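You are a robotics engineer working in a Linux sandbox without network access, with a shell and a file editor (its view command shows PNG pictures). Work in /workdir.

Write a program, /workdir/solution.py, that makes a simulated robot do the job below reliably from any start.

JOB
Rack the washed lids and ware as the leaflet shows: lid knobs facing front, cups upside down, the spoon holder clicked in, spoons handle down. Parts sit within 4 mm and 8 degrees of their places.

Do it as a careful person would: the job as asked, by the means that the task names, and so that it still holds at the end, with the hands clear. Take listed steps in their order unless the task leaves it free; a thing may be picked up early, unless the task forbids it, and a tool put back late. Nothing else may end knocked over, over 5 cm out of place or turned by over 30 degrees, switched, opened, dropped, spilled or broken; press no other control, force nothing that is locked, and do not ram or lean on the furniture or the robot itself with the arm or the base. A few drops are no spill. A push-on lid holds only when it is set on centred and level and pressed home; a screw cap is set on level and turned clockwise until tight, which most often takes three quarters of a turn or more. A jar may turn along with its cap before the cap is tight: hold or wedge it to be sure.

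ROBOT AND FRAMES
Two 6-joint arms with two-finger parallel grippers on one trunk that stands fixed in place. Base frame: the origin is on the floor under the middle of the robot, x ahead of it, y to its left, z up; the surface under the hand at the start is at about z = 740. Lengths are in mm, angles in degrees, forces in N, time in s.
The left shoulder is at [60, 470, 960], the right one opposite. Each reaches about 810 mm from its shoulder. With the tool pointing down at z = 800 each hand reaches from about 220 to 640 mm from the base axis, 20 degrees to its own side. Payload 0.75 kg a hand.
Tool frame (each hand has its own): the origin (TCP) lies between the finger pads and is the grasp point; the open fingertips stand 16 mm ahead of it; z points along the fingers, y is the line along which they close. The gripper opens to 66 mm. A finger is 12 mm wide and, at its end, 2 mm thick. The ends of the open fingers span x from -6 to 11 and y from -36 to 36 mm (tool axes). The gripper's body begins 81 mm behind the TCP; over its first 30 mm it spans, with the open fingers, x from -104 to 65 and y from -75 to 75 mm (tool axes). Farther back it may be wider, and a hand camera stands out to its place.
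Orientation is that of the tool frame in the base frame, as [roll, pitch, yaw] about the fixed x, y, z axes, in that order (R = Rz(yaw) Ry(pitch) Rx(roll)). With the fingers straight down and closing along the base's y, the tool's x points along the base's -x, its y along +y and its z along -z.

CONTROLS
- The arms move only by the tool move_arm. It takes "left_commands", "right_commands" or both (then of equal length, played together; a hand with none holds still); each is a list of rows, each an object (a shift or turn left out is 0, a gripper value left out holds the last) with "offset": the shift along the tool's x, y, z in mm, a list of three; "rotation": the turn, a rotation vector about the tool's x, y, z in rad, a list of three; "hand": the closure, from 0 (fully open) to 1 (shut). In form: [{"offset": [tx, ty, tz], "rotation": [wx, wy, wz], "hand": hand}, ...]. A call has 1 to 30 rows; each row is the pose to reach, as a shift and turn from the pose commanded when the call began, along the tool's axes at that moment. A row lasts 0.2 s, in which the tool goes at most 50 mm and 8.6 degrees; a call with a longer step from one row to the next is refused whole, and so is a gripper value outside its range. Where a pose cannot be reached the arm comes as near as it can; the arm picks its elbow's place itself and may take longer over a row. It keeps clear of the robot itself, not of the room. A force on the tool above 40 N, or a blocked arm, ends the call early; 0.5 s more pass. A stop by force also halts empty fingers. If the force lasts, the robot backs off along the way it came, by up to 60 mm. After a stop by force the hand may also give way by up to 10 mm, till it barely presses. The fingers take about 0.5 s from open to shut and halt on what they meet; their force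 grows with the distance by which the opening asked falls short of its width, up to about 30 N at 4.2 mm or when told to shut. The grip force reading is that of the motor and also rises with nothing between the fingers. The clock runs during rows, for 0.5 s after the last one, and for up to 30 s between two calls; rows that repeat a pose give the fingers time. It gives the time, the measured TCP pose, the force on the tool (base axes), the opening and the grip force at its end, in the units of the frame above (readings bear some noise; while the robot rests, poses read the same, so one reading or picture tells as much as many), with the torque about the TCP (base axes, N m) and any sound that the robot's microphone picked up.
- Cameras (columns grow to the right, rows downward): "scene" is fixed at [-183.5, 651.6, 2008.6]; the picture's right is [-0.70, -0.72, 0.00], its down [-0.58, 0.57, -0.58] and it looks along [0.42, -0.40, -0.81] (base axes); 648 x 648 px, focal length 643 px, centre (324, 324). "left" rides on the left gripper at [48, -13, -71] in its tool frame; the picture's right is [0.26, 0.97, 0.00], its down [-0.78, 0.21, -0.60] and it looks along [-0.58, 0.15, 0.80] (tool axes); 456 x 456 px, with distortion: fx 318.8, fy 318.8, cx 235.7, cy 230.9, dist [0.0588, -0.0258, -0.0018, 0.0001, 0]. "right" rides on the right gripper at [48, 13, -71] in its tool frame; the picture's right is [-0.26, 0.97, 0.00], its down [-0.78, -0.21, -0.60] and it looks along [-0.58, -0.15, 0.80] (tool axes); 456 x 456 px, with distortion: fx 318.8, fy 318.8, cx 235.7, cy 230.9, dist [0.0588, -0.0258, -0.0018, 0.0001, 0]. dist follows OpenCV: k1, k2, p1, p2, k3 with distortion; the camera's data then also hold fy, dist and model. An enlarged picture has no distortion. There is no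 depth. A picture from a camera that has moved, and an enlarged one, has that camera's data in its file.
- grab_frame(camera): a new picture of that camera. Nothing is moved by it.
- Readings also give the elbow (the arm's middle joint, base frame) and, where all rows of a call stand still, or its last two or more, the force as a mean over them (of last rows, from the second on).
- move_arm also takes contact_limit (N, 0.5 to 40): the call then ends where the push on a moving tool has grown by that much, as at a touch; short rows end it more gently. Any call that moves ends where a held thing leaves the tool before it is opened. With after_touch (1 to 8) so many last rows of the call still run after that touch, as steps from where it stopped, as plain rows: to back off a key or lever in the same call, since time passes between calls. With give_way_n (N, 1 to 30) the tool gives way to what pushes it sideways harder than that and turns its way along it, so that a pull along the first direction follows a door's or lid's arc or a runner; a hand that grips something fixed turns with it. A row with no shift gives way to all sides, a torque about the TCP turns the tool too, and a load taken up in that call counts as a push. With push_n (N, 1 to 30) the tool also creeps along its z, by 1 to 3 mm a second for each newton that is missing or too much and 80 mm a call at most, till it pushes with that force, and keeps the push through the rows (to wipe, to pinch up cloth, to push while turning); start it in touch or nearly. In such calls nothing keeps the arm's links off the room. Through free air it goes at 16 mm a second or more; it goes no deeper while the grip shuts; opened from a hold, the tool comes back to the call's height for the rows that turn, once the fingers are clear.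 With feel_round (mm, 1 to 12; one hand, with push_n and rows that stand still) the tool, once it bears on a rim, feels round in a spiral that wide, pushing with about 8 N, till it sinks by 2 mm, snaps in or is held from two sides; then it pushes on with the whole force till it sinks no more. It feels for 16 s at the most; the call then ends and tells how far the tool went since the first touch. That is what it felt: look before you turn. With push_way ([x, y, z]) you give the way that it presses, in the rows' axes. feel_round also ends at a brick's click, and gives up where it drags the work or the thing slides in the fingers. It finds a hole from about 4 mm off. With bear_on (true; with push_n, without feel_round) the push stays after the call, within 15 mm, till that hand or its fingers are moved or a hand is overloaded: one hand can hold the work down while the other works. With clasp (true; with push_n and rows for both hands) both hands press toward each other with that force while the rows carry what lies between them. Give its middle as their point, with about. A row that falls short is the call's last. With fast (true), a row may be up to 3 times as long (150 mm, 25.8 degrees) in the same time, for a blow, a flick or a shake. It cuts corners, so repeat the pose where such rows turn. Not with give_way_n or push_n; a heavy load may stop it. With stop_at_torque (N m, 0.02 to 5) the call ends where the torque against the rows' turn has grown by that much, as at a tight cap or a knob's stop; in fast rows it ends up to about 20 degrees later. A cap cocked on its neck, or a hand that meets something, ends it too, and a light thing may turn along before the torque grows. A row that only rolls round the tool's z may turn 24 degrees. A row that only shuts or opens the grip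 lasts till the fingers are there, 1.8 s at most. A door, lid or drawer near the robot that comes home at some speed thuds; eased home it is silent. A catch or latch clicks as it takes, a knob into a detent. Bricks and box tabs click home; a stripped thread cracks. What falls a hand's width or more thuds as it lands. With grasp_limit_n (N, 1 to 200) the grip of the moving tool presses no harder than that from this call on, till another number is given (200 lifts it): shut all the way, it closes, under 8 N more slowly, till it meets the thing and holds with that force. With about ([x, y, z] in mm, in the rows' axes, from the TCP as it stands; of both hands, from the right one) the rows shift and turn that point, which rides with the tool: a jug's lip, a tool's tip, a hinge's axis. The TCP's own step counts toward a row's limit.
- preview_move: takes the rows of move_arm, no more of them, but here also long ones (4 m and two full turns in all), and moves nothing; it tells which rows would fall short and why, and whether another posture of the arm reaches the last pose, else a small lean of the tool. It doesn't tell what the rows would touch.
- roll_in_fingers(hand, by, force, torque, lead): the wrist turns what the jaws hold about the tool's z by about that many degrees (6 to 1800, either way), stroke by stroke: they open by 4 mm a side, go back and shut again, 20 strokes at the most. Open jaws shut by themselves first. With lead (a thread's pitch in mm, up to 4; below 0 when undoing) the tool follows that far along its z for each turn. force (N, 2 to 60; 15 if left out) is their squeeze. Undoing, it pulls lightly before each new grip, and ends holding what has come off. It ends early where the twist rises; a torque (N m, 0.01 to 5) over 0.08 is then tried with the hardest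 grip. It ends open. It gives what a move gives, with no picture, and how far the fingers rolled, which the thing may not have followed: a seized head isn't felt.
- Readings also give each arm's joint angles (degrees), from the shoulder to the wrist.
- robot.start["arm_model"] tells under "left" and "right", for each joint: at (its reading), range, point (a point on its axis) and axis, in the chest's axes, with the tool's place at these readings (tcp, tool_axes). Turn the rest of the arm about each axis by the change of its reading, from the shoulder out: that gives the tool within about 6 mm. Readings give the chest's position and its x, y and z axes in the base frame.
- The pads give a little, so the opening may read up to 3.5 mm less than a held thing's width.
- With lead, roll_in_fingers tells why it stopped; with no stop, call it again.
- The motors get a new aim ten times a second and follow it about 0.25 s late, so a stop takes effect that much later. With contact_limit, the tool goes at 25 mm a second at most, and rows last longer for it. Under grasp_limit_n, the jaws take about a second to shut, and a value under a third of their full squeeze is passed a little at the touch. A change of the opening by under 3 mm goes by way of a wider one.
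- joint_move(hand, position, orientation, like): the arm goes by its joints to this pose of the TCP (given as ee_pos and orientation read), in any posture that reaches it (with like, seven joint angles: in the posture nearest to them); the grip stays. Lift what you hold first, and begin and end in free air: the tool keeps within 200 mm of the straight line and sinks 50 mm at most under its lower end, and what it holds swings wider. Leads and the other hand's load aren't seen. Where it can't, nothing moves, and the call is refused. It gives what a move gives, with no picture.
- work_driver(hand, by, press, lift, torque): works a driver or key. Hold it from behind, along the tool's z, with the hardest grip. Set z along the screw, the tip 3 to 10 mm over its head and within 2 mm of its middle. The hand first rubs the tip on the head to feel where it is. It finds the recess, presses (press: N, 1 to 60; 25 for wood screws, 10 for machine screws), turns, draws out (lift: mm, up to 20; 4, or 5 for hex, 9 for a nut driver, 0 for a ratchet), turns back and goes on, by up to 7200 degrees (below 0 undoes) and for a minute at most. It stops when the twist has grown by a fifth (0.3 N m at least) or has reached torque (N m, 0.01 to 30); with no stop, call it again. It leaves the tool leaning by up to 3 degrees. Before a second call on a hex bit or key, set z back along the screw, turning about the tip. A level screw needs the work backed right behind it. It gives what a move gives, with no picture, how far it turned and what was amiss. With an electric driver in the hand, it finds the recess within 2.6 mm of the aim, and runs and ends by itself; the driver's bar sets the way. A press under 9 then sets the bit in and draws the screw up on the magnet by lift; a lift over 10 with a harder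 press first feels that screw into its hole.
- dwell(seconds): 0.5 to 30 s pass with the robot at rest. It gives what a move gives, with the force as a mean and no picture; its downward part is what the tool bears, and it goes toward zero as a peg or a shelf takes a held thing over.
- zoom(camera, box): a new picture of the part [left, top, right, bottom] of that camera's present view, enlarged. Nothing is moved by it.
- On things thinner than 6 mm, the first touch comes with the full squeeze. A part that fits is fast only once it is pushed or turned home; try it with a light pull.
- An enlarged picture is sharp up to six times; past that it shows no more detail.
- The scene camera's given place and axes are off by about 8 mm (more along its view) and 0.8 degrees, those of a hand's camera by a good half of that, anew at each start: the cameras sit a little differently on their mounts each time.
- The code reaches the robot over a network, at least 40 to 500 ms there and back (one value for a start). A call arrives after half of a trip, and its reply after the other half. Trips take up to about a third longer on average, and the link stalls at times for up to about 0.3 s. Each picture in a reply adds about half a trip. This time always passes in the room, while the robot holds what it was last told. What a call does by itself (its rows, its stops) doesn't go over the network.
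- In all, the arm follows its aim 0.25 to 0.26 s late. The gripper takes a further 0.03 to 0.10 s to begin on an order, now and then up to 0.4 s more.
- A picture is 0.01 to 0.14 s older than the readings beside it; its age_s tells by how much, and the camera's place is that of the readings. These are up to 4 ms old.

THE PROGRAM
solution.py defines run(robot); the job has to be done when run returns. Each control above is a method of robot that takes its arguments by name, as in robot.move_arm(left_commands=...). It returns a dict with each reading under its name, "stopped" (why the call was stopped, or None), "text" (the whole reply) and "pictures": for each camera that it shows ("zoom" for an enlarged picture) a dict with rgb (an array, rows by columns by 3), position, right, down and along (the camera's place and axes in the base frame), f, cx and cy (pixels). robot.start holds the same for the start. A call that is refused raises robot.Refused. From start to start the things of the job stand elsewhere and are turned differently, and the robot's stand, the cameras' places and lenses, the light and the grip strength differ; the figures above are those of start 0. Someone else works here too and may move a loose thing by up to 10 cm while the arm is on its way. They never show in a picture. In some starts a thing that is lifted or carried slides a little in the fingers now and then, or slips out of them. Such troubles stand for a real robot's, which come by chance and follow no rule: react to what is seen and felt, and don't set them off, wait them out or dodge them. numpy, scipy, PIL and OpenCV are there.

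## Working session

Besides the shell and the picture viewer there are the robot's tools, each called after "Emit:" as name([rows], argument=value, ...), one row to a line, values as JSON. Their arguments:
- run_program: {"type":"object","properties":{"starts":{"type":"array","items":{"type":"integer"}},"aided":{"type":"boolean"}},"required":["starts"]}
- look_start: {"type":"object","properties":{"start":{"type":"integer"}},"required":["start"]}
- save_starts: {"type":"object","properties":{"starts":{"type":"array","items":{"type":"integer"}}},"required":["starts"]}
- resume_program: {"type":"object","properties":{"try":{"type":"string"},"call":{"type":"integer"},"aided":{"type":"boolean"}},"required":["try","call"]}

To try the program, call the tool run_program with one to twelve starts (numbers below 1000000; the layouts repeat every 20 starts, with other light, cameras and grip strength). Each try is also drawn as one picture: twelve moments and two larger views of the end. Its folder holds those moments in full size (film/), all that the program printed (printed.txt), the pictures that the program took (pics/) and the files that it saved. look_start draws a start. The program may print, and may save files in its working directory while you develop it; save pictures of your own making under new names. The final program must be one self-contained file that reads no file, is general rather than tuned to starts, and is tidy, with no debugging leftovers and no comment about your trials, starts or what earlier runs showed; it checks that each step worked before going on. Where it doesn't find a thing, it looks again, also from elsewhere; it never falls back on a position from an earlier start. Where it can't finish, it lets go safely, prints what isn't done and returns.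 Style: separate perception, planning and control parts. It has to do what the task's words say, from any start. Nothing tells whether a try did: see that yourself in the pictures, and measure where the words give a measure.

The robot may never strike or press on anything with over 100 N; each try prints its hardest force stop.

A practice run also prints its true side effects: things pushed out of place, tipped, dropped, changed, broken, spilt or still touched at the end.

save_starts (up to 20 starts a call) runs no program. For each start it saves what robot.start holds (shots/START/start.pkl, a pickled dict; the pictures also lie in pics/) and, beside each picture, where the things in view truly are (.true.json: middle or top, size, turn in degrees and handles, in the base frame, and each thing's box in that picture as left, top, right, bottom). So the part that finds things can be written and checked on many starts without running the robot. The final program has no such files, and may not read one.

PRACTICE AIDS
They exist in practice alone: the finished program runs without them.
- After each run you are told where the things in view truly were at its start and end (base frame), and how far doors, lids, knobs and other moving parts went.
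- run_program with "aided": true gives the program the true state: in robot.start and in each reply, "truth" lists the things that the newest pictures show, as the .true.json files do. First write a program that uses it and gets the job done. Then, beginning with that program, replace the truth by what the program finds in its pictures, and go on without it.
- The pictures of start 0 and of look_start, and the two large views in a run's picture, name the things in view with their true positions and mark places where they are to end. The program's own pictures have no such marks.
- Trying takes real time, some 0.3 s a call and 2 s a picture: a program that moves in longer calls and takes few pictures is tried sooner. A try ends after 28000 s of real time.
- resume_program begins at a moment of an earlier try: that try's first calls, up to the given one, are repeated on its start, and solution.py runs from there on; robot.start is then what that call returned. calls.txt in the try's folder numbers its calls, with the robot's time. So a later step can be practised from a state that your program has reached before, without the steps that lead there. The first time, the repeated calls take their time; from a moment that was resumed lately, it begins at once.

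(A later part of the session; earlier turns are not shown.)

```bash
cd /workdir/dev; cat src/70_job.py
```

```text
# ======================================================================================================================
# The job
# ======================================================================================================================

RACK_REGION = grid(range(300, 700, 60), range(-400, 300, 60), [30])  # where it may stand
SIDE_AREAS = {"left": (-230, 330, 180, 700), "right": (-290, 300, -720, -180)}  # x from, x to, y from, y to in the rack's frame
LIKELY_WARE = {"left": (*LID_SIZES, "tumbler"), "right": ("plate", "holder", "bowl", "spoon")}  # where to look first
SEARCH_STEPS = [(0, 0), (0, 0), (-0.8, 0), (0.8, 0), (0, 0.8), (0, -0.8), (-1.4, 0.8), (1.4, -0.8), (-1.4, -0.8), (1.4, 0.8)]
RACKED_MARGIN = -0.06  # amid the rack's wires fewer of a thing's edges show
FINGER_END = np.array([[PAD_MIDDLE, 0, FINGERTIP]])
TROUBLES = (Setback, ValueError, cv2.error)  # a step that did not work, or a picture or a posture that makes no sense


class Cell:
    """The robot in its room: moves that keep clear of things, and looks at them."""

    def __init__(self, robot):
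        self.calibration, self.room = Calibration(), Room()
        self.arms = {side: Arm(robot, side, self.calibration) for side in SIDES}
        self.cameras = Cameras(robot, self.calibration, self.arms)
        self.inspection = []  # the views of what was let go last

    def obstacles(self, side):
        partner = self.arms[other(side)]
        return self.room.on_the_way() + partner.body.solids(partner.joints).grown(8)

    def go(self, side, joints, margin=28.0):
        """Takes an arm to a posture, with less of a margin only where there is no other way."""
        arm = self.arms[side]
        if np.isnan(joints).any():
            raise Setback(f"the {side} arm cannot reach that far")
        if travel_length(arm.joints, joints) > 10:
            paths = (plan_path(arm.body, arm.joints, joints, self.obstacles(side), share * margin) for share in (1.0, 0.6, 0.3))
            corners = next(filter(None, paths), None)
            if corners is None:
                raise Setback(f"the {side} arm finds no free way")
            arm.travel(corners)

    def rest(self, side, points):
        """Draws an arm back to where it hides least of some points from the scene camera."""
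        arm, postures = self.arms[side], rest_postures(side)
        hidden = [arm.body.solids(joints).grown(15).hide(self.cameras.scene_pose[:3, 3], points).mean() for joints in postures]
        self.go(side, postures[np.argmin(hidden + travel_length(arm.joints, postures) / 20000)])

    def work_area(self):
        """Points spread over the rack, or over where it may stand."""
        return RACK_REGION if self.room.rack is None else apply(self.room.rack, RACK_POINTS)

    def withdraw(self, side):
        """Takes a hand away from whatever it is near: a load goes straight up, empty fingers go back along themselves."""
        arm = self.arms[side]
        for _ in range(3):
            if arm.body.gap(arm.joints, self.obstacles(side)) < 12:
                arm.ease()
                line = arm.body.line(arm.tool, shift(z=28) @ arm.tool if arm.hold else arm.tool @ shift(z=-25))[1:]
                raised = arm.joints - np.outer([0.8, 1.6, 2.4], [0, 1, 0, 0, 0, 0])
                arm.follow(raised if np.isnan(line).any() else line)

    def recover(self, trouble):
        """After a step has gone wrong: finds out what the hands still hold, and gets them clear."""
        print(f"Trouble: {trouble}.")
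        empty_first = sorted(SIDES, key=lambda side: bool(self.arms[side].hold))
        for step, side in itertools.product((self.feel, self.withdraw, self.stand_by), empty_first):
            try:
                step(side)
            except TROUBLES as further:
                print(f"Trouble: {further}.")

    def feel(self, side):
        self.arms[side].pause()

    def stand_by(self, side):
        if not self.arms[side].hold:
            self.rest(side, self.work_area())

    def persist(self, step, *arguments):
        """Does a step, and tries again if it goes wrong."""
        for _ in range(2):
            try:
                return step(*arguments)
            except TROUBLES as trouble:
                self.recover(trouble)
        return step(*arguments)

    def find_rack(self):
        """Gives the rack a first rough place, from the scene camera or else from a hand."""
        for side in SIDES:
            self.rest(side, RACK_REGION)
        for name in ("scene",) + SIDES:
            if name != "scene":
                postures, _ = viewpoints(self.arms[name].body, RACK_REGION.mean(0), [480], [60, 75])
                self.go(name, postures[np.nanargmin(strain(postures))], 40.0)
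            view = self.cameras.take(name, RACK_REGION if name == "scene" else None, 40)
            found = [rough_rack(shift(x, y), view) for x, y in grid([430, 550], [-260, -130, 0, 130])]
            pose = max(found, key=lambda pair: pair[0])[1]
            fit = sight_rack(pose, view, 1.5 if name == "scene" else 8.0)
            if fit.support > 0.55 and fit.seen > 0.3:
                self.calibration.first_rack = self.room.rack = self.room.site = pose
                return
            if name != "scene":
                self.rest(name, RACK_REGION)
        raise Setback("the rack was not found")

    def calibrate(self, side):
        """Looks at the rack from many sides till the arm's errors are known."""
        arm, calibration = self.arms[side], self.calibration
        postures, _ = viewpoints(arm.body, apply(self.room.rack, [10, 20, 30]), [290, 370], [32, 48, 64, 80], [-100, -50, 0, 50, 100])
        postures = postures[strain(postures) < 0.5]
        postures = postures[np.random.default_rng(0).permutation(len(postures))[:160]]
        sightings = 0
        for _ in range(16):
            margin = 38.0 if sightings < 2 else 20.0
            obstacles = self.obstacles(side)
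            for index in telling_postures(calibration, side, postures, arm.joints):
                camera = Camera(self.cameras.lenses[side], arm.body.tool(postures[index]) @ camera_mount(side),
                                ROBOT_TABLE + hand_solids(arm.width).moved(arm.body.tool(postures[index])))
                if camera.sees(self.work_area()).mean() > 0.65 and arm.body.gap(postures[index], obstacles) > margin:
                    break
            else:
                break
            self.go(side, postures[index], max(margin, 28.0))
            postures = np.delete(postures, index, 0)
            view = self.cameras.take(side)
            fit = sight_rack(self.room.rack, view, np.clip(2.5 * calibration.doubt(side, arm.readings), 1.0, 15.0))
            if fit.support > 0.58:
                calibration.add(side, arm.readings, inverse(fit.pose) @ view.pose, fit.covariance)
                self.room.rack = self.room.site = calibration.rack()
                sightings += 1
            if sightings >= 9:
                break
        self.stand_by(side)
        if sightings < 5:
            raise Setback(f"the {side} hand does not see the rack well enough")

    def calibrate_scene_camera(self):
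        view = self.cameras.take("scene", self.work_area(), 40)
        fit = sight_rack(self.room.rack, view, 3.0)
        self.cameras.scene_trusted = fit.support > 0.55 and fit.seen > 0.3
        if self.cameras.scene_trusted:
            self.cameras.scene_pose = self.room.rack @ inverse(fit.pose) @ view.pose

    def overlook(self, side, points, distances, count=1, earlier=(), subject=None, keep_out=Solids(), zoom=True):
        """Views of some points from an arm's camera, each as clear and from as new a direction as can be."""
        arm, partner, target, views = self.arms[side], self.arms[other(side)], points.mean(0), []
        obstacles = self.obstacles(side) + keep_out.grown(18)
        if not arm.hold and arm.body.holding(FULL_OPENING).gap(arm.joints, obstacles) > 4:
            arm.set_opening(FULL_OPENING)
        postures, eyes = viewpoints(arm.body, target, distances, [25, 40, 54, 66, 78] if subject else [42, 54, 66, 78], [-35, 0, 35])
        ways, earlier = unit(eyes - target), [unit(view.eye - target) for view in earlier]
        screens = self.room.near_work([subject]) + partner.body.solids(partner.joints, partner.thing is not subject)
        for _ in range(count):
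            likeness = np.max([abs(ways @ way) for way in earlier], 0) if earlier else 0.0
            costs = strain(postures) + travel_length(arm.joints, postures) / 4000 + norm(eyes - target, axis=1) / 800
            costs += 1.5 * likeness ** 3 + 2.0 * (likeness > 0.97) - (0.0 if subject else 0.8) * ways[:, 2]
            index = clearest_view(arm.body, self.cameras.lenses[side], postures, costs, points, screens, obstacles, 24.0)
            if index is None:
                break
            self.go(side, postures[index])
            views.append(self.cameras.take(side, points if zoom else None, 35, subject))
            earlier.append(ways[index])
        return views

    def scene_views(self, points, border, subject=None):
        """The scene camera's view of some points, if it can see them."""
        if self.cameras.scene_trusted and self.cameras.camera("scene", subject).sees(points).mean() > 0.2:
            return [self.cameras.take("scene", points, border, subject)]
        return []

    def survey(self, side, kinds):
        """Finds what is still missing of some kinds of ware, on one side of the rack."""
        x0, x1, y0, y1 = SIDE_AREAS[side]
        points = apply(self.room.site, grid(np.linspace(x0, x1, 5), np.linspace(y0, y1, 5), [30]))
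        self.rest(side, points)
        views = self.scene_views(points, 10)
        for parts in ((points[:15], points[10:]), (points[0::5], points[4::5], points[20:]), (points[1::5], points[3::5])):
            for part in parts:
                views += self.overlook(side, part, [340, 400], 2 if len(part) > 5 else 1, zoom=False)
            chart = Chart(views, self.room.site @ shift(x0 - 60, y0 - 40), (x1 - x0 + 100, y1 - y0 + 80))
            for kind in filter(self.room.missing, kinds):
                self.room.things += [Thing(kind, pose) for pose in find_things(kind, self.room.missing(kind), chart, self.room.near_work())]
            if not any(map(self.room.missing, kinds)):
                break
        self.stand_by(side)

    def prepare(self):
        """Finds the rack, the robot's own errors and the ware."""
        self.persist(self.find_rack)
        for side in SIDES:
            self.persist(self.calibrate, side)
        self.calibrate_scene_camera()
        for side in SIDES:
            self.persist(self.survey, side, LIKELY_WARE[side])
        for side in SIDES:
            if any(map(self.room.missing, LIKELY_WARE[other(side)])):
                self.persist(self.survey, side, LIKELY_WARE[other(side)])
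        self.room.surveyed = True

    def check_rack(self):
        """Makes sure that the rack has not been pushed. If it has, the step has to be planned anew."""
        for view in self.scene_views(self.work_area(), 110):
            pose = find_pushed_rack(self.room.rack, view, self.room.ware())
            if pose is not None:
                self.room.move_rack(pose)
                raise Setback("the rack has been pushed")

    def sight(self, thing, views):
        """Updates a resting thing's pose, and tells whether the views show it there or near by. The first view is the newest."""
        fit = fit_unmoved(thing.kind, thing.pose, views, self.room.near_work([thing]))
        margin = RACKED_MARGIN if self.room.in_rack(thing.pose[:3, 3]) else 0.06
        if convincing(thing.kind, fit, margin) and fit.supports.get(0, 1.0) > LEAST_SUPPORT.get(thing.kind, USUAL_SUPPORT) + margin - 0.16:
            thing.pose = fit.pose
            return True
        return False

    def track(self, thing, views):
        """Looks for a standing thing round its last place, and tells whether it was found."""
        corner = shift(thing.pose[0, 3] - 220, thing.pose[1, 3] - 220)
        poses = find_things(thing.kind, 1, Chart(views, corner, (440, 440)), self.room.near_work([thing]))
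        thing.pose = poses[0] if poses else thing.pose
        return bool(poses)

    def look_over(self, side, thing):
        """Finds a resting thing anew, and its neighbours with it, since someone may have moved them."""
        earlier = self.scene_views(thing.points(), 40)
        views = self.overlook(side, thing.points(), [240, 300], 1, subject=thing, zoom=False) + earlier
        moved = [t for t in self.room.loose_near(thing) if is_gone(t.kind, t.pose, views[:1], self.room.near_work([t]))]
        if moved or not self.sight(thing, views):
            views = self.overlook(side, thing.points(), [320, 380], 2, zoom=False) + self.scene_views(thing.points(), 150)
            thing.lost = not (self.sight(thing, views) or self.track(thing, views))
            for neighbour in moved:
                self.track(neighbour, views)
        if thing.lost:
            raise Setback(f"the {thing.kind} is not where it was")
        return views

    def seek(self, thing):
        """Looks for a thing that has been moved or has fallen, from ever more sides and ever farther off."""
        middle, views = thing.pose[:3, 3] * [1, 1, 0], []
        sides = sorted(SIDES, key=lambda side: norm(shoulder_pose(side)[:2, 3] - middle[:2]))
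        for side, reach in zip(sides + sides[:1], (150, 150, 300)):
            points = middle + grid(*2 * [np.linspace(-0.7 * reach, 0.7 * reach, 4)], [25])
            for arm_side in SIDES:
                self.rest(arm_side, points)
            views += self.scene_views(points, 60) + self.overlook(side, points, [150 + reach, 230 + reach], 3, views, zoom=False)
            pose = find_lost(thing.kind, thing.pose, views, reach, lambda spots: self.room.relief(spots, thing), self.room.near_work([thing]))
            if pose is not None:
                thing.pose, thing.lost = pose, False
                return True
        return False

    def check_grip(self, side, views, free=True, spread=GRIP_SPREAD):
        """Measures how a held thing sits in the fingers, and tells whether the views show it. It cannot swing unless it is free."""
        arm, hold = self.arms[side], self.arms[side].hold
        pads = arm.tool @ shift(PAD_MIDDLE, 0, 8)
        pose = find_held(hold.thing.kind, arm.tool @ hold.pose, pads, views, self.room.near_work(), spread, free)
        if pose is not None:
            hold.pose, hold.thing.pose = inverse(arm.tool) @ pose, pose
        return pose is not None

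    def glance(self, side, thing):
        """Views of a thing that is at one hand: from that hand and from the scene camera."""
        return [self.cameras.take(side, without=thing)] + self.scene_views(thing.points(), 25, thing)

    def watch(self, side, thing, tools=(), earlier=()):
        """The same views, and one from the other hand, which goes to where it sees the thing and is clear of some tool poses."""
< truncated lines 268-291 >
...k over, in case a later step has upset an earlier one."""
        for side in SIDES:
            self.stand_by(side)
        self.check_rack()
        views = self.scene_views(self.work_area(), 90)
        for side in SIDES:
            views += self.overlook(side, self.work_area() + 30 * EZ, [300, 360], 2, views, zoom=False)
            self.stand_by(side)
        for thing in [thing for thing in self.room.things if thing.place and not thing.lost]:
            fit = Fit(thing.shape, thing.pose, LOOSE_SPREAD / 2, views, self.room.near_work([thing]))
            if convincing(thing.kind, fit, RACKED_MARGIN, 1.0):
                thing.pose = fit.pose
            thing.lost = fit.seen > 1.0 and not convincing(thing.kind, fit, -0.15)


class Job(Cell):
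    """Carries the things to their places."""

    def bodies(self):
        return {side: arm.body for side, arm in self.arms.items()}

    def carrier(self, thing):
        return next((side for side, arm in self.arms.items() if arm.thing is thing), None)

    def station(self, thing, place):
        return Station(self.room.rack @ place.aims, self.room.near_work([thing]), place.rise, place.costs, place)

    def seated(self, thing, neatly=False):
        return not (thing.held or thing.lost) and thing.place.holds(inverse(self.room.rack) @ thing.pose, neatly)

    def filled(self, place):
        thing = self.room.meant_for(place)
        return bool(thing) and self.seated(thing) and (thing.kind != "holder" or thing.snapped)

    def berth(self, thing):
        """The station at which a thing rests. One that is in or at its place has to be raised till it comes free."""
        near = norm(apply(inverse(self.room.rack), thing.pose[:3, 3]) - thing.place.pose[:3, 3]) < 30
        return Station(thing.pose, self.room.near_work([thing]), thing.place.rise if near else LIFT)

    def approach(self, side, thing, start, end):
        """Brings an open hand in front of a thing, looks once more, and gives the grip to take."""
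        arm, giver = self.arms[side], self.carrier(thing)
        views, doubted = self.inspection if giver or self.seated(thing) else self.look_over(side, thing), None
        for _ in range(5):
            expected = thing.pose
            obstacles = start.obstacles if giver else self.room.near_work([thing])
            grip = plan_transfer(arm.body, GRIPS[thing.kind], [Station(expected, obstacles, start.rise), end])
            if grip.tools is None:
                raise Setback(f"the {side} hand finds no grip on the {thing.kind}")
            arm.set_opening(grip.opening)
            self.go(side, arm.body.solve(grip.tools[0] @ shift(z=-BACK_OFF)))
            if giver:
                if not self.check_grip(giver, self.glance(giver, thing) + [self.cameras.take(side, without=thing)]):
                    raise Setback(f"the {thing.kind} is not seen in the {giver} hand")
            elif not self.sight(thing, [self.cameras.take(side)] + views):
                if doubted is None or norm(doubted[:3, 3] - expected[:3, 3]) > 4:
                    views, doubted = self.look_over(side, thing), expected
                    continue
            tool = thing.pose @ inverse(expected) @ grip.tools[0]
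            if norm(tool[:3, 3] - grip.tools[0][:3, 3]) < 6:
                return (tool if giver else above(tool, self.room.ground(thing) - 0.5)), grip
        raise Setback(f"the {thing.kind} does not stay where it is")

    def reach(self, side, tool):
        """Brings the open fingers in along their own axis."""
        arm = self.arms[side]
        for back in (14.0, 5.0):
            arm.slide(tool @ shift(z=-back))
            arm.steer(tool @ shift(z=-back))
        if arm.settle(tool, 1.0, FINGER_END) > 3.5:
            raise Setback(f"the {side} hand does not get to its grip")

    def pick(self, side, thing, start, end):
        """Takes a thing up, or over from the other hand, in a grip that serves at two stations."""
        arm, giver = self.arms[side], self.carrier(thing)
        tool, grip = self.approach(side, thing, start, end)
        self.reach(side, tool)
        arm.set_opening(0.0)
        width = arm.width
        if not max(grip.width - 5.0, 1.2) < width < grip.width + 2.5:
            arm.set_opening(grip.opening)
            raise Setback(f"the fingers closed to {width:.0f} mm, which is not the {thing.kind}")
        arm.hold, thing.held, thing.snapped = Hold(thing, inverse(tool) @ thing.pose, width, grip.opening), True, False
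        if giver:
            self.let_go(giver)
        else:
            arm.slide(shift(z=start.rise) @ tool)
        if start.rise > 20:
            self.check_grip(side, self.glance(side, thing))

    def let_go(self, side):
        arm, hold = self.arms[side], self.arms[side].hold
        tool, arm.hold = arm.tool, None
        hold.thing.held = self.carrier(hold.thing) is not None
        arm.set_opening(hold.opening)
        arm.slide(tool @ shift(z=-BACK_OFF))

    def carry(self, side, station):
        """Takes a held thing to just over a station, and gives the pose that it is to have there."""
        arm = self.arms[side]
        transfer = plan_transfer(arm.body, arm.hold.grips(), [station])
        if transfer.tools is None:
            raise Setback(f"the {side} hand cannot put the {arm.thing.kind} down as it holds it")
        self.go(side, arm.body.solve(shift(z=station.rise) @ transfer.tools[0]))
        return transfer.tools[0] @ arm.hold.pose

    def take_aim(self, side, goal, station, views, free):
        """Measures anew how a thing is held. That has to be known before it goes in, and to leave the hand room at its goal."""
        arm, hold = self.arms[side], self.arms[side].hold
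        planned = goal @ inverse(hold.pose)
        if not self.check_grip(side, views, free) and free:
            if not self.check_grip(side, self.watch(side, hold.thing, [planned, planned @ shift(z=-BACK_OFF)], views)):
                self.put_away(side)
                raise Setback(f"the {hold.thing.kind} was not seen in the {side} hand")
        tool = goal @ inverse(hold.pose)
        if abs(to_twist(inverse(planned) @ tool)).max() > 4 and station.crowding(arm.body, tool, hold.width, hold.opening) == np.inf:
            raise Setback(f"the {hold.thing.kind} has slid in the {side} hand")

    def set_down(self, side, goal, station):
        """Lets a held thing down to a pose. Where it catches on the way, it is raised, looked at and tried again."""
        arm, hold, place = self.arms[side], self.arms[side].hold, station.place
        entry, seated, press = (place.entry, place.seated, place.press) if place else (6.0, 5.0, 0.0)
        foot = apply(inverse(goal), lowest_points(apply(goal, hold.thing.shape.balls[:, :3])))

        def aim(aside):
            return shift(*aside, 0) @ goal @ inverse(hold.pose), apply(hold.pose, foot)

        tool, height = aim((0, 0))[0], station.rise
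        self.take_aim(side, goal, station, self.watch(side, hold.thing, [tool, tool @ shift(z=-BACK_OFF)]), height > entry)
        for attempt, aside in enumerate(SEARCH_STEPS):
            tool, points = aim(aside)
            arm.settle(shift(z=height) @ tool, 0.8 if height <= entry + 4 else 1.2, points, (1, 1, 0.3))
            if height > entry + 4:
                height = arm.let_down(tool, steps_down(height, entry), points)
                if height < entry + HELD_UP:
                    self.check_grip(side, self.watch_again(side, hold.thing), False, SLIDE_SPREAD)
                    (tool, points), height = aim(aside), entry
                    arm.settle(shift(z=entry) @ tool, 0.8, points, (1, 1, 0.3))
            if height <= entry + 4:
                height = arm.let_down(tool, steps_down(height, max(seated - 4.5, 0.3)), points)
                if press and height < entry and not arm.snapped:
                    height = arm.bed(tool, (height if height > 1.5 else 0.0) - press, points)
            if height < seated:
                hold.thing.snapped = arm.snapped
                return
            arm.ease()
            height = entry if height < entry + 2 else min(height + 10, station.rise)
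            arm.slide(shift(z=height + 1) @ tool)
            if attempt % 2 == 0:
                self.take_aim(side, goal, station, self.watch_again(side, hold.thing), height > entry)
        raise Setback(f"the {hold.thing.kind} does not go down into its place")

    def put_away(self, side):
        """Lets a held thing down by feel, on a free spot if the hand can get to one, and lets go of it."""
        arm, thing = self.arms[side], self.arms[side].thing
        self.withdraw(side)
        station = Station(self.room.free_spots(thing) + [thing.first_pose], self.room.near_work([thing]), 70.0)
        if plan_transfer(arm.body, arm.hold.grips(), [station]).tools is not None:
            self.carry(side, station)
        height = move_balls(arm.tool, arm.body.front)[:, 2].min()
        arm.let_down(shift(z=-height) @ arm.tool, steps_down(height, -4.0), FINGER_END)
        arm.ease()
        self.let_go(side)
        thing.lost = True

    def click_in(self, thing):
        """Presses on the holder's middle till it snaps into its seat."""
        station = Station(self.room.rack @ thing.place.pose, self.room.near_work([thing]), 20.0)
        presses = {side: plan_transfer(body, HOLDER_PRESSES, [station]) for side, body in self.bodies().items()}
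        side = min(SIDES, key=lambda name: presses[name].cost)
        if presses[side].tools is None:
            raise Setback("no hand reaches the holder's middle")
        arm, tool = self.arms[side], presses[side].tools[0]
        self.rest(other(side), thing.points())
        arm.set_opening(0.0)
        self.go(side, arm.body.solve(shift(z=35) @ tool))
        arm.settle(shift(z=14) @ tool, 1.2, FINGER_END)
        arm.let_down(tool, np.arange(8, -34, -4), FINGER_END, 45.0)
        thing.snapped = arm.snapped
        arm.ease()
        arm.slide(shift(z=40) @ tool)
        arm.set_opening(FULL_OPENING)
        self.inspect(side, thing)
        thing.snapped |= self.seated(thing) and thing.pose[2, 3] < RACK_FLOOR + 1.5

    def move_on(self, thing):
        """Takes a thing one leg on: to its place, or to where it can be taken anew."""
        target = self.station(thing, thing.place)
        side, end = plan_leg(self.bodies(), {name: arm.hold for name, arm in self.arms.items()}, self.room, thing, target)
        if side is None:
            if thing.held:
                self.put_away(self.carrier(thing))
            thing.lost = True
            raise Setback(f"there is no way to bring the {thing.kind} to its place")
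        self.rest(other(side), thing.points())
        if not thing.held:
            self.pick(side, thing, self.berth(thing), end)
        self.check_rack()
        goal = self.carry(side, end)
        if end.taker:
            self.pick(other(side), thing, end.taker, target)
            self.rest(side, thing.points())
            side, end = other(side), target
            goal = self.carry(side, end)
        self.set_down(side, goal, end)
        self.let_go(side)
        self.inspect(side, thing)

    def touch_up(self, thing):
        """Sets a thing down anew that is seated but askew. Unless it has to be turned far, it is raised only a little."""
        place, obstacles = thing.place, self.room.near_work([thing])
        goals = self.room.rack @ place.aims[0] @ GRIPS[thing.kind].spins
        changes = norm(to_twist(inverse(thing.pose) @ goals), axis=1)
        goal, rise = goals[changes.argmin()], place.entry if changes.min() < 25 else place.rise
        start, end = Station(thing.pose, obstacles, rise), Station(goal, obstacles, rise, place=place)
        costs = {side: plan_transfer(body, GRIPS[thing.kind], [start, end]).cost for side, body in self.bodies().items()}
        side = min(SIDES, key=costs.get)
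        if costs[side] < np.inf:
            self.rest(other(side), thing.points())
            self.check_rack()
            self.pick(side, thing, start, end)
            self.set_down(side, self.carry(side, end) if rise > place.entry else goal, end)
            self.let_go(side)
            self.inspect(side, thing)

    def choose(self, place):
        """The thing for a place: of those that are left, the nearest. One that was not found before is looked for again."""
        for side in SIDES:
            if not (self.room.meant_for(place) or self.room.unassigned(place.kind)):
                self.persist(self.survey, side, [place.kind])
        if not self.room.meant_for(place) and self.room.unassigned(place.kind):
            self.room.assign(min(self.room.unassigned(place.kind), key=lambda thing: thing.pose[0, 3]), place)
        return self.room.meant_for(place)

    def fill(self, place):
        """Brings a thing to a place, leg by leg. After a setback it goes on from where the thing then is."""
        thing, setbacks, touch_ups = self.choose(place), 0, 0
        for _ in range(14 if thing else 0):
            try:
                if thing.lost and not self.seek(thing):
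                    return
                if not self.seated(thing):
                    self.move_on(thing)
                elif thing.kind == "holder" and not thing.snapped:
                    self.click_in(thing)
                elif touch_ups < 4 and not self.seated(thing, neatly=True):
                    touch_ups += 1
                    self.touch_up(thing)
                else:
                    return
            except TROUBLES as trouble:
                self.recover(trouble)
                setbacks += 1
                if setbacks == 6:
                    break
        self.free_hands()

    def free_hands(self):
        for side in SIDES:
            if self.arms[side].hold:
                self.persist(self.put_away, side)

    def work_through(self, places):
        """Fills the places that are still empty, in their order. Spoons need their holder."""
        for place in places:
            blocked = place.kind == "spoon" and not all(self.filled(seat) for seat in places if seat.kind == "holder")
            if not (self.filled(place) or blocked):
                self.fill(place)

    def finish(self):
        """Lets go of whatever is held and takes the hands clear."""
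        self.free_hands()
        for side in SIDES:
            self.persist(self.stand_by, side)


def run(robot):
    job, places = Job(robot), leaflet_places()
    try:
        try:
            job.prepare()
            job.work_through(places)
            job.persist(job.review)
            job.work_through(places)
        finally:
            job.finish()
    except TROUBLES as trouble:
        print(f"Given up: {trouble}.")
    undone = [f"{place.kind} in {place.name}" for place in places if not job.filled(place)]
    print("Not done: " + ", ".join(undone) + "." if undone else "All the ware is in the rack.")
```

```bash
cd /workdir/dev; sed -n 262,296p src/70_job.py; cat src/60_control.py
```

```text
    def glance(self, side, thing):
        """Views of a thing that is at one hand: from that hand and from the scene camera."""
        return [self.cameras.take(side, without=thing)] + self.scene_views(thing.points(), 25, thing)

    def watch(self, side, thing, tools=(), earlier=()):
        """The same views, and one from the other hand, which goes to where it sees the thing and is clear of some tool poses."""
        arm, views = self.arms[side], self.glance(side, thing)
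        postures = [arm.joints] + [arm.body.solve(tool, loosely=True) for tool in tools]
        keep_out = Solids.join(arm.body.solids(joints) for joints in postures if not np.isnan(joints).any())
        return views + self.overlook(other(side), thing.points(), [230, 320, 420], 1, [views[0], *earlier], thing, keep_out)

    def watch_again(self, side, thing):
        """Views from both hands as they stand; the scene camera stands in if the other hand does not see the thing."""
        points = thing.points()
        if self.cameras.camera(other(side), thing).sees(points, self.room.near_work([thing])).mean() < 0.2:
            return self.glance(side, thing)
        return [self.cameras.take(side, without=thing), self.cameras.take(other(side), points, 25, thing)]

    def inspect(self, side, thing):
        """Measures how a thing has come to rest."""
        views = self.inspection = self.watch(side, thing)
        others = self.room.near_work([thing])
        fit = Fit(thing.shape, thing.pose, LOOSE_SPREAD, views, others)
        if not convincing(thing.kind, fit, 0.06):
            fit = max(fit, Fit(thing.shape, thing.pose, 2.5 * LOOSE_SPREAD, views, others), key=lambda found: found.score)
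        thing.lost = not (convincing(thing.kind, fit, RACKED_MARGIN) and fit.support > 0.6)
        thing.pose = thing.pose if thing.lost else fit.pose

    def review(self):
        """Looks the whole rack over, in case a later step has upset an earlier one."""
        for side in SIDES:
            self.stand_by(side)
        self.check_rack()
        views = self.scene_views(self.work_area(), 90)
        for side in SIDES:


# ======================================================================================================================
# Control
# ======================================================================================================================

HELD_UP = 7.0  # a tool that stays this far above its aim is resting on something


class Setback(Exception):
    """A step did not work."""


def order(robot, control, **arguments):
    try:
        return getattr(robot, control)(**arguments)
    except robot.Refused as refusal:
        raise Setback(f"{control} was refused: {refusal}") from None


def joint_readings(reply, side):
    angles, sign = reply[side + "_joint angles"], MIRROR[side]
    return np.array([sign * angles[0], angles[1], angles[3], sign * angles[4], angles[5], sign * angles[6]], float)


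class Arm:
    """Moves one arm in the world frame. Its joints are soft and have friction, so their aims lead the angles wanted."""

    def __init__(self, robot, side, calibration):
        self.robot, self.side, self.calibration = robot, side, calibration
        self.hold = None
        self.snapped = False  # whether something has been heard to snap home
        self.read(robot.start)
        self.forget_aim()

    def forget_aim(self):
        """After a stop the aim is only roughly known: it is about where the arm stands."""
        self.aim, self.push, self.trim, self.adrift = self.readings, np.zeros(6), np.zeros(6), True

    def read(self, reply):
        self.reply, self.width = reply, reply[self.side + "_width"]
        self.snapped |= any(sound in str(reply.get("heard")) for sound in ("snap", "click"))
        pose = shift(*reply[self.side + "_ee_pos"])
        pose[:3, :3] = Rotation.from_euler("xyz", reply[self.side + "_orientation"], degrees=True).as_matrix()
        self.readings = nearest_joints(inverse(shoulder_pose(self.side)) @ pose, joint_readings(reply, self.side))

    @property
    def thing(self):
        return self.hold.thing if self.hold else None

    @property
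    def joints(self):
        return self.readings + self.calibration.offsets(self.side)

    @property
    def body(self):
        load = (self.thing.shape, self.hold.pose) if self.hold else None
        return Body(self.side, self.calibration.shoulder(self.side), self.width, load)

    @property
    def tool(self):
        return self.calibration.shoulder(self.side) @ tool_pose(self.joints)

    def lead(self, joints, push):
        """The aims at which the joints come to these angles when pushed in these directions."""
        torques = gravity_torques(joints)
        sag = torques * [0, 0.13, 0.13, 0.5, 0.15, 0] + [0, 0.2, 0, 0, 0, 0]
        friction = np.array([0.12, 0.3 + 0.07 * abs(torques[1]), 0.4, 0.18, 0.16, 0.12])
        return joints - self.calibration.offsets(self.side) - sag + push * friction + self.trim

    def take_command(self):
        """Gives the arm an aim where it stands, so that later rows have a known pose to count from."""
        self.push, self.trim = np.zeros(6), np.zeros(6)
        aim = self.lead(self.joints, self.push)
        pose, sign = shoulder_pose(self.side) @ tool_pose(aim), MIRROR[self.side]
        self.read(order(
            self.robot, "joint_move", hand=self.side, position=pose[:3, 3].tolist(),
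            orientation=(Rotation.from_matrix(pose[:3, :3]).as_euler("xyz") / DEG).tolist(),
            like=[float(a) for a in (sign * aim[0], aim[1], 0, aim[2], sign * aim[3], aim[4], sign * aim[5])]))
        self.aim, self.adrift = aim, False

    def play(self, aims):
        """Sends joint aims, one for each row."""
        for first in range(0, len(aims), 30):
            part = aims[first:first + 30]
            twists = to_twist(inverse(tool_pose(self.aim)) @ tool_pose(part))
            rows = [{"offset": t[:3].tolist(), "rotation": (t[3:] * DEG).tolist()} for t in twists]
            self.read(order(self.robot, "move_arm", **{self.side + "_commands": rows}))
            self.aim, stop = part[-1], self.reply["stopped"] or "out of reach" * ("out of reach" in self.reply["text"])
            if stop:
                self.forget_aim()
            self.mind_load()
            if stop:
                raise Setback(f"the {self.side} arm was stopped: {stop}")

    def mind_load(self):
        """Keeps a held thing's pose up to date, and notices when the fingers have closed on nothing."""
        thing = self.thing
        if thing:
            thing.pose = self.tool @ self.hold.pose
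            if self.width < 1.2 or "left the tool" in str(self.reply.get("stopped")):
                self.hold, thing.held, thing.lost = None, False, True
                thing.pose[2, 3] = min(thing.pose[2, 3], thing.first_pose[2, 3])
                raise Setback(f"the {thing.kind} has slipped out of the {self.side} hand")

    def follow(self, path):
        """Passes through postures, one for each row."""
        if np.isnan(path).any():
            raise Setback(f"the {self.side} arm cannot reach that far")
        aims, last = [], self.joints
        for joints in path:
            moving = abs(joints - last) * JOINT_LEVERS > 0.45
            self.push, last = np.where(moving, np.sign(joints - last), self.push), np.where(moving, joints, last)
            aims.append(self.lead(joints, self.push))
        easing = math.ceil(travel_length(self.aim, aims[0]) / 16)
        self.play(np.vstack([between_joints(self.aim, aims[0], np.arange(1, easing) / easing), aims]))

    def travel(self, corners, step=None):
        """Goes through postures in straight joins, easing off at each. A row is at most step millimetres long."""
        if self.adrift:
            self.take_command()
        step = step or (24.0 if self.hold else 38.0)
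        path = []
        for start, end in zip(corners, corners[1:]):
            tools = tool_pose(between_joints(start, end, np.linspace(0, 1, 13)))
            twists = to_twist(inverse(tools[:-1]) @ tools[1:])
            count = math.ceil(12 * max(norm(twists[:, :3], axis=1).max(), 5.5 * norm(twists[:, 3:], axis=1).max(), 0.1) / step)
            speeds = np.r_[0.25, 0.6, np.ones(max(count - 1, 0)), 0.6, 0.25]
            path += list(between_joints(start, end, np.cumsum(speeds) / speeds.sum()))
        self.trim = self.trim / 2
        self.follow(np.array(path))

    def slide(self, tool, step=8.0):
        """Takes the tool along a straight line."""
        self.follow(self.body.line(self.tool, tool, step)[1:])

    def miss(self, tool, points):
        """How far points that ride with the tool are from where they would be at this tool pose."""
        return apply(self.tool, points) - apply(tool, points)

    def steer(self, tool):
        """Trims the aims by what the joints now lack of a tool pose."""
        errors = np.nan_to_num(self.body.solve(tool, loosely=True) - self.joints)
        self.trim = np.clip(self.trim + np.where(errors * self.push > 0, 0.65, 0.35) * errors, -1.0, 1.0)

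    def settle(self, tool, tolerance=1.0, points=np.zeros((1, 3)), weights=(1, 1, 1), tries=12):
        """Goes to a tool pose and corrects the aim till the points are within the tolerance; gives how far off they stay."""
        for attempt in range(tries + 1):
            miss = norm(self.miss(tool, points) * weights, axis=1).max()
            if miss < tolerance * max(1, attempt / 6) or attempt == tries:
                return miss
            if attempt:
                self.steer(tool)
            self.slide(tool)

    def let_down(self, tool, heights, points, most_lag=HELD_UP):
        """Goes down through heights over a tool pose, steering at each, and gives the height at which it ends or is held up."""
        self.snapped = False
        for height in heights:
            self.follow(self.body.solve(shift(z=height) @ tool, loosely=True)[None])
            lag = self.miss(shift(z=height) @ tool, points)[:, 2].mean()
            if lag > most_lag or self.snapped:
                break
            self.steer(shift(z=height + lag * (0.2 if height > 4 else 1.0)) @ tool)
        return height + lag

    def bed(self, tool, height, points, tolerance=0.7):
        """Aims at a height over a tool pose that makes the load bear lightly, and shifts it till it is right over that pose."""
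        for attempt in range(10):
            self.follow(self.body.solve(shift(z=height) @ tool, loosely=True)[None])
            miss = self.miss(tool, points).mean(0)
            if norm(miss[:2]) < tolerance * max(1, attempt / 4) or self.snapped:
                break
            self.steer(shift(z=miss[2]) @ tool)
        return miss[2]

    def ease(self):
        """Stops pressing: brings the aim back to where the arm stands."""
        self.push, self.trim = np.zeros(6), np.zeros(6)
        self.follow(self.joints[None])

    def pause(self):
        """Lets things come to rest, and takes fresh readings."""
        self.read(order(self.robot, "dwell", seconds=0.5))
        self.mind_load()

    def set_opening(self, opening):
        if opening == 0 or abs(opening - self.width) > 1:
            hand = float(np.clip(1 - opening / FULL_OPENING, 0, 1))
            self.read(order(self.robot, "move_arm", **{self.side + "_commands": [{"hand": hand}]}))
            if self.reply["stopped"]:
                self.forget_aim()


class Cameras:
    """Takes pictures and gives them their true poses."""

    def __init__(self, robot, calibration, arms):
        self.robot, self.calibration, self.arms = robot, calibration, arms
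        self.lenses = robot.start["pictures"]
        self.scene_pose, self.scene_trusted = calibration.trunk() @ camera_pose(self.lenses["scene"]), False

    def blockers(self, name, without=None):
        """The robot as it stands, but for one held thing."""
        return Solids.join([ROBOT_TABLE] + [arm.body.solids(arm.joints, arm.thing is not without) for arm in self.arms.values()])

    def camera(self, name, without=None):
        pose = self.scene_pose if name == "scene" else self.calibration.camera(name, self.arms[name].readings)
        return Camera(self.lenses[name], pose, self.blockers(name, without))

    def take(self, name, points=None, border=0.0, without=None):
        """A view from a camera, enlarged to some points with a border of so many millimetres if they are given."""
        camera = self.camera(name, without)
        half = np.inf
        if points is not None:
            pixels = np.clip(camera.project(points), 0, camera.size)
            half = max(np.ptp(pixels, axis=0).max() / 2 + border * camera.focal / norm(points.mean(0) - camera.eye), camera.size[0] / 11)
        if half < 0.42 * camera.size[0]:
            middle = np.clip((pixels.min(0) + pixels.max(0)) / 2, half + 1, camera.size - half - 1).astype(int)
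            box = [int(v) for v in np.r_[middle - int(half), middle + int(half)]]
            picture = order(self.robot, "zoom", camera=name, box=box)["pictures"]["zoom"]
        else:
            picture = order(self.robot, "grab_frame", camera=name)["pictures"][name]
        if name == "scene":
            return View(picture, self.scene_pose, camera.blockers)
        arm = self.arms[name]
        arm.readings = nearest_joints(inverse(shoulder_pose(name)) @ camera_pose(picture) @ inverse(camera_mount(name)), arm.readings)
        return View(picture, self.calibration.camera(name, arm.readings), camera.blockers)
```

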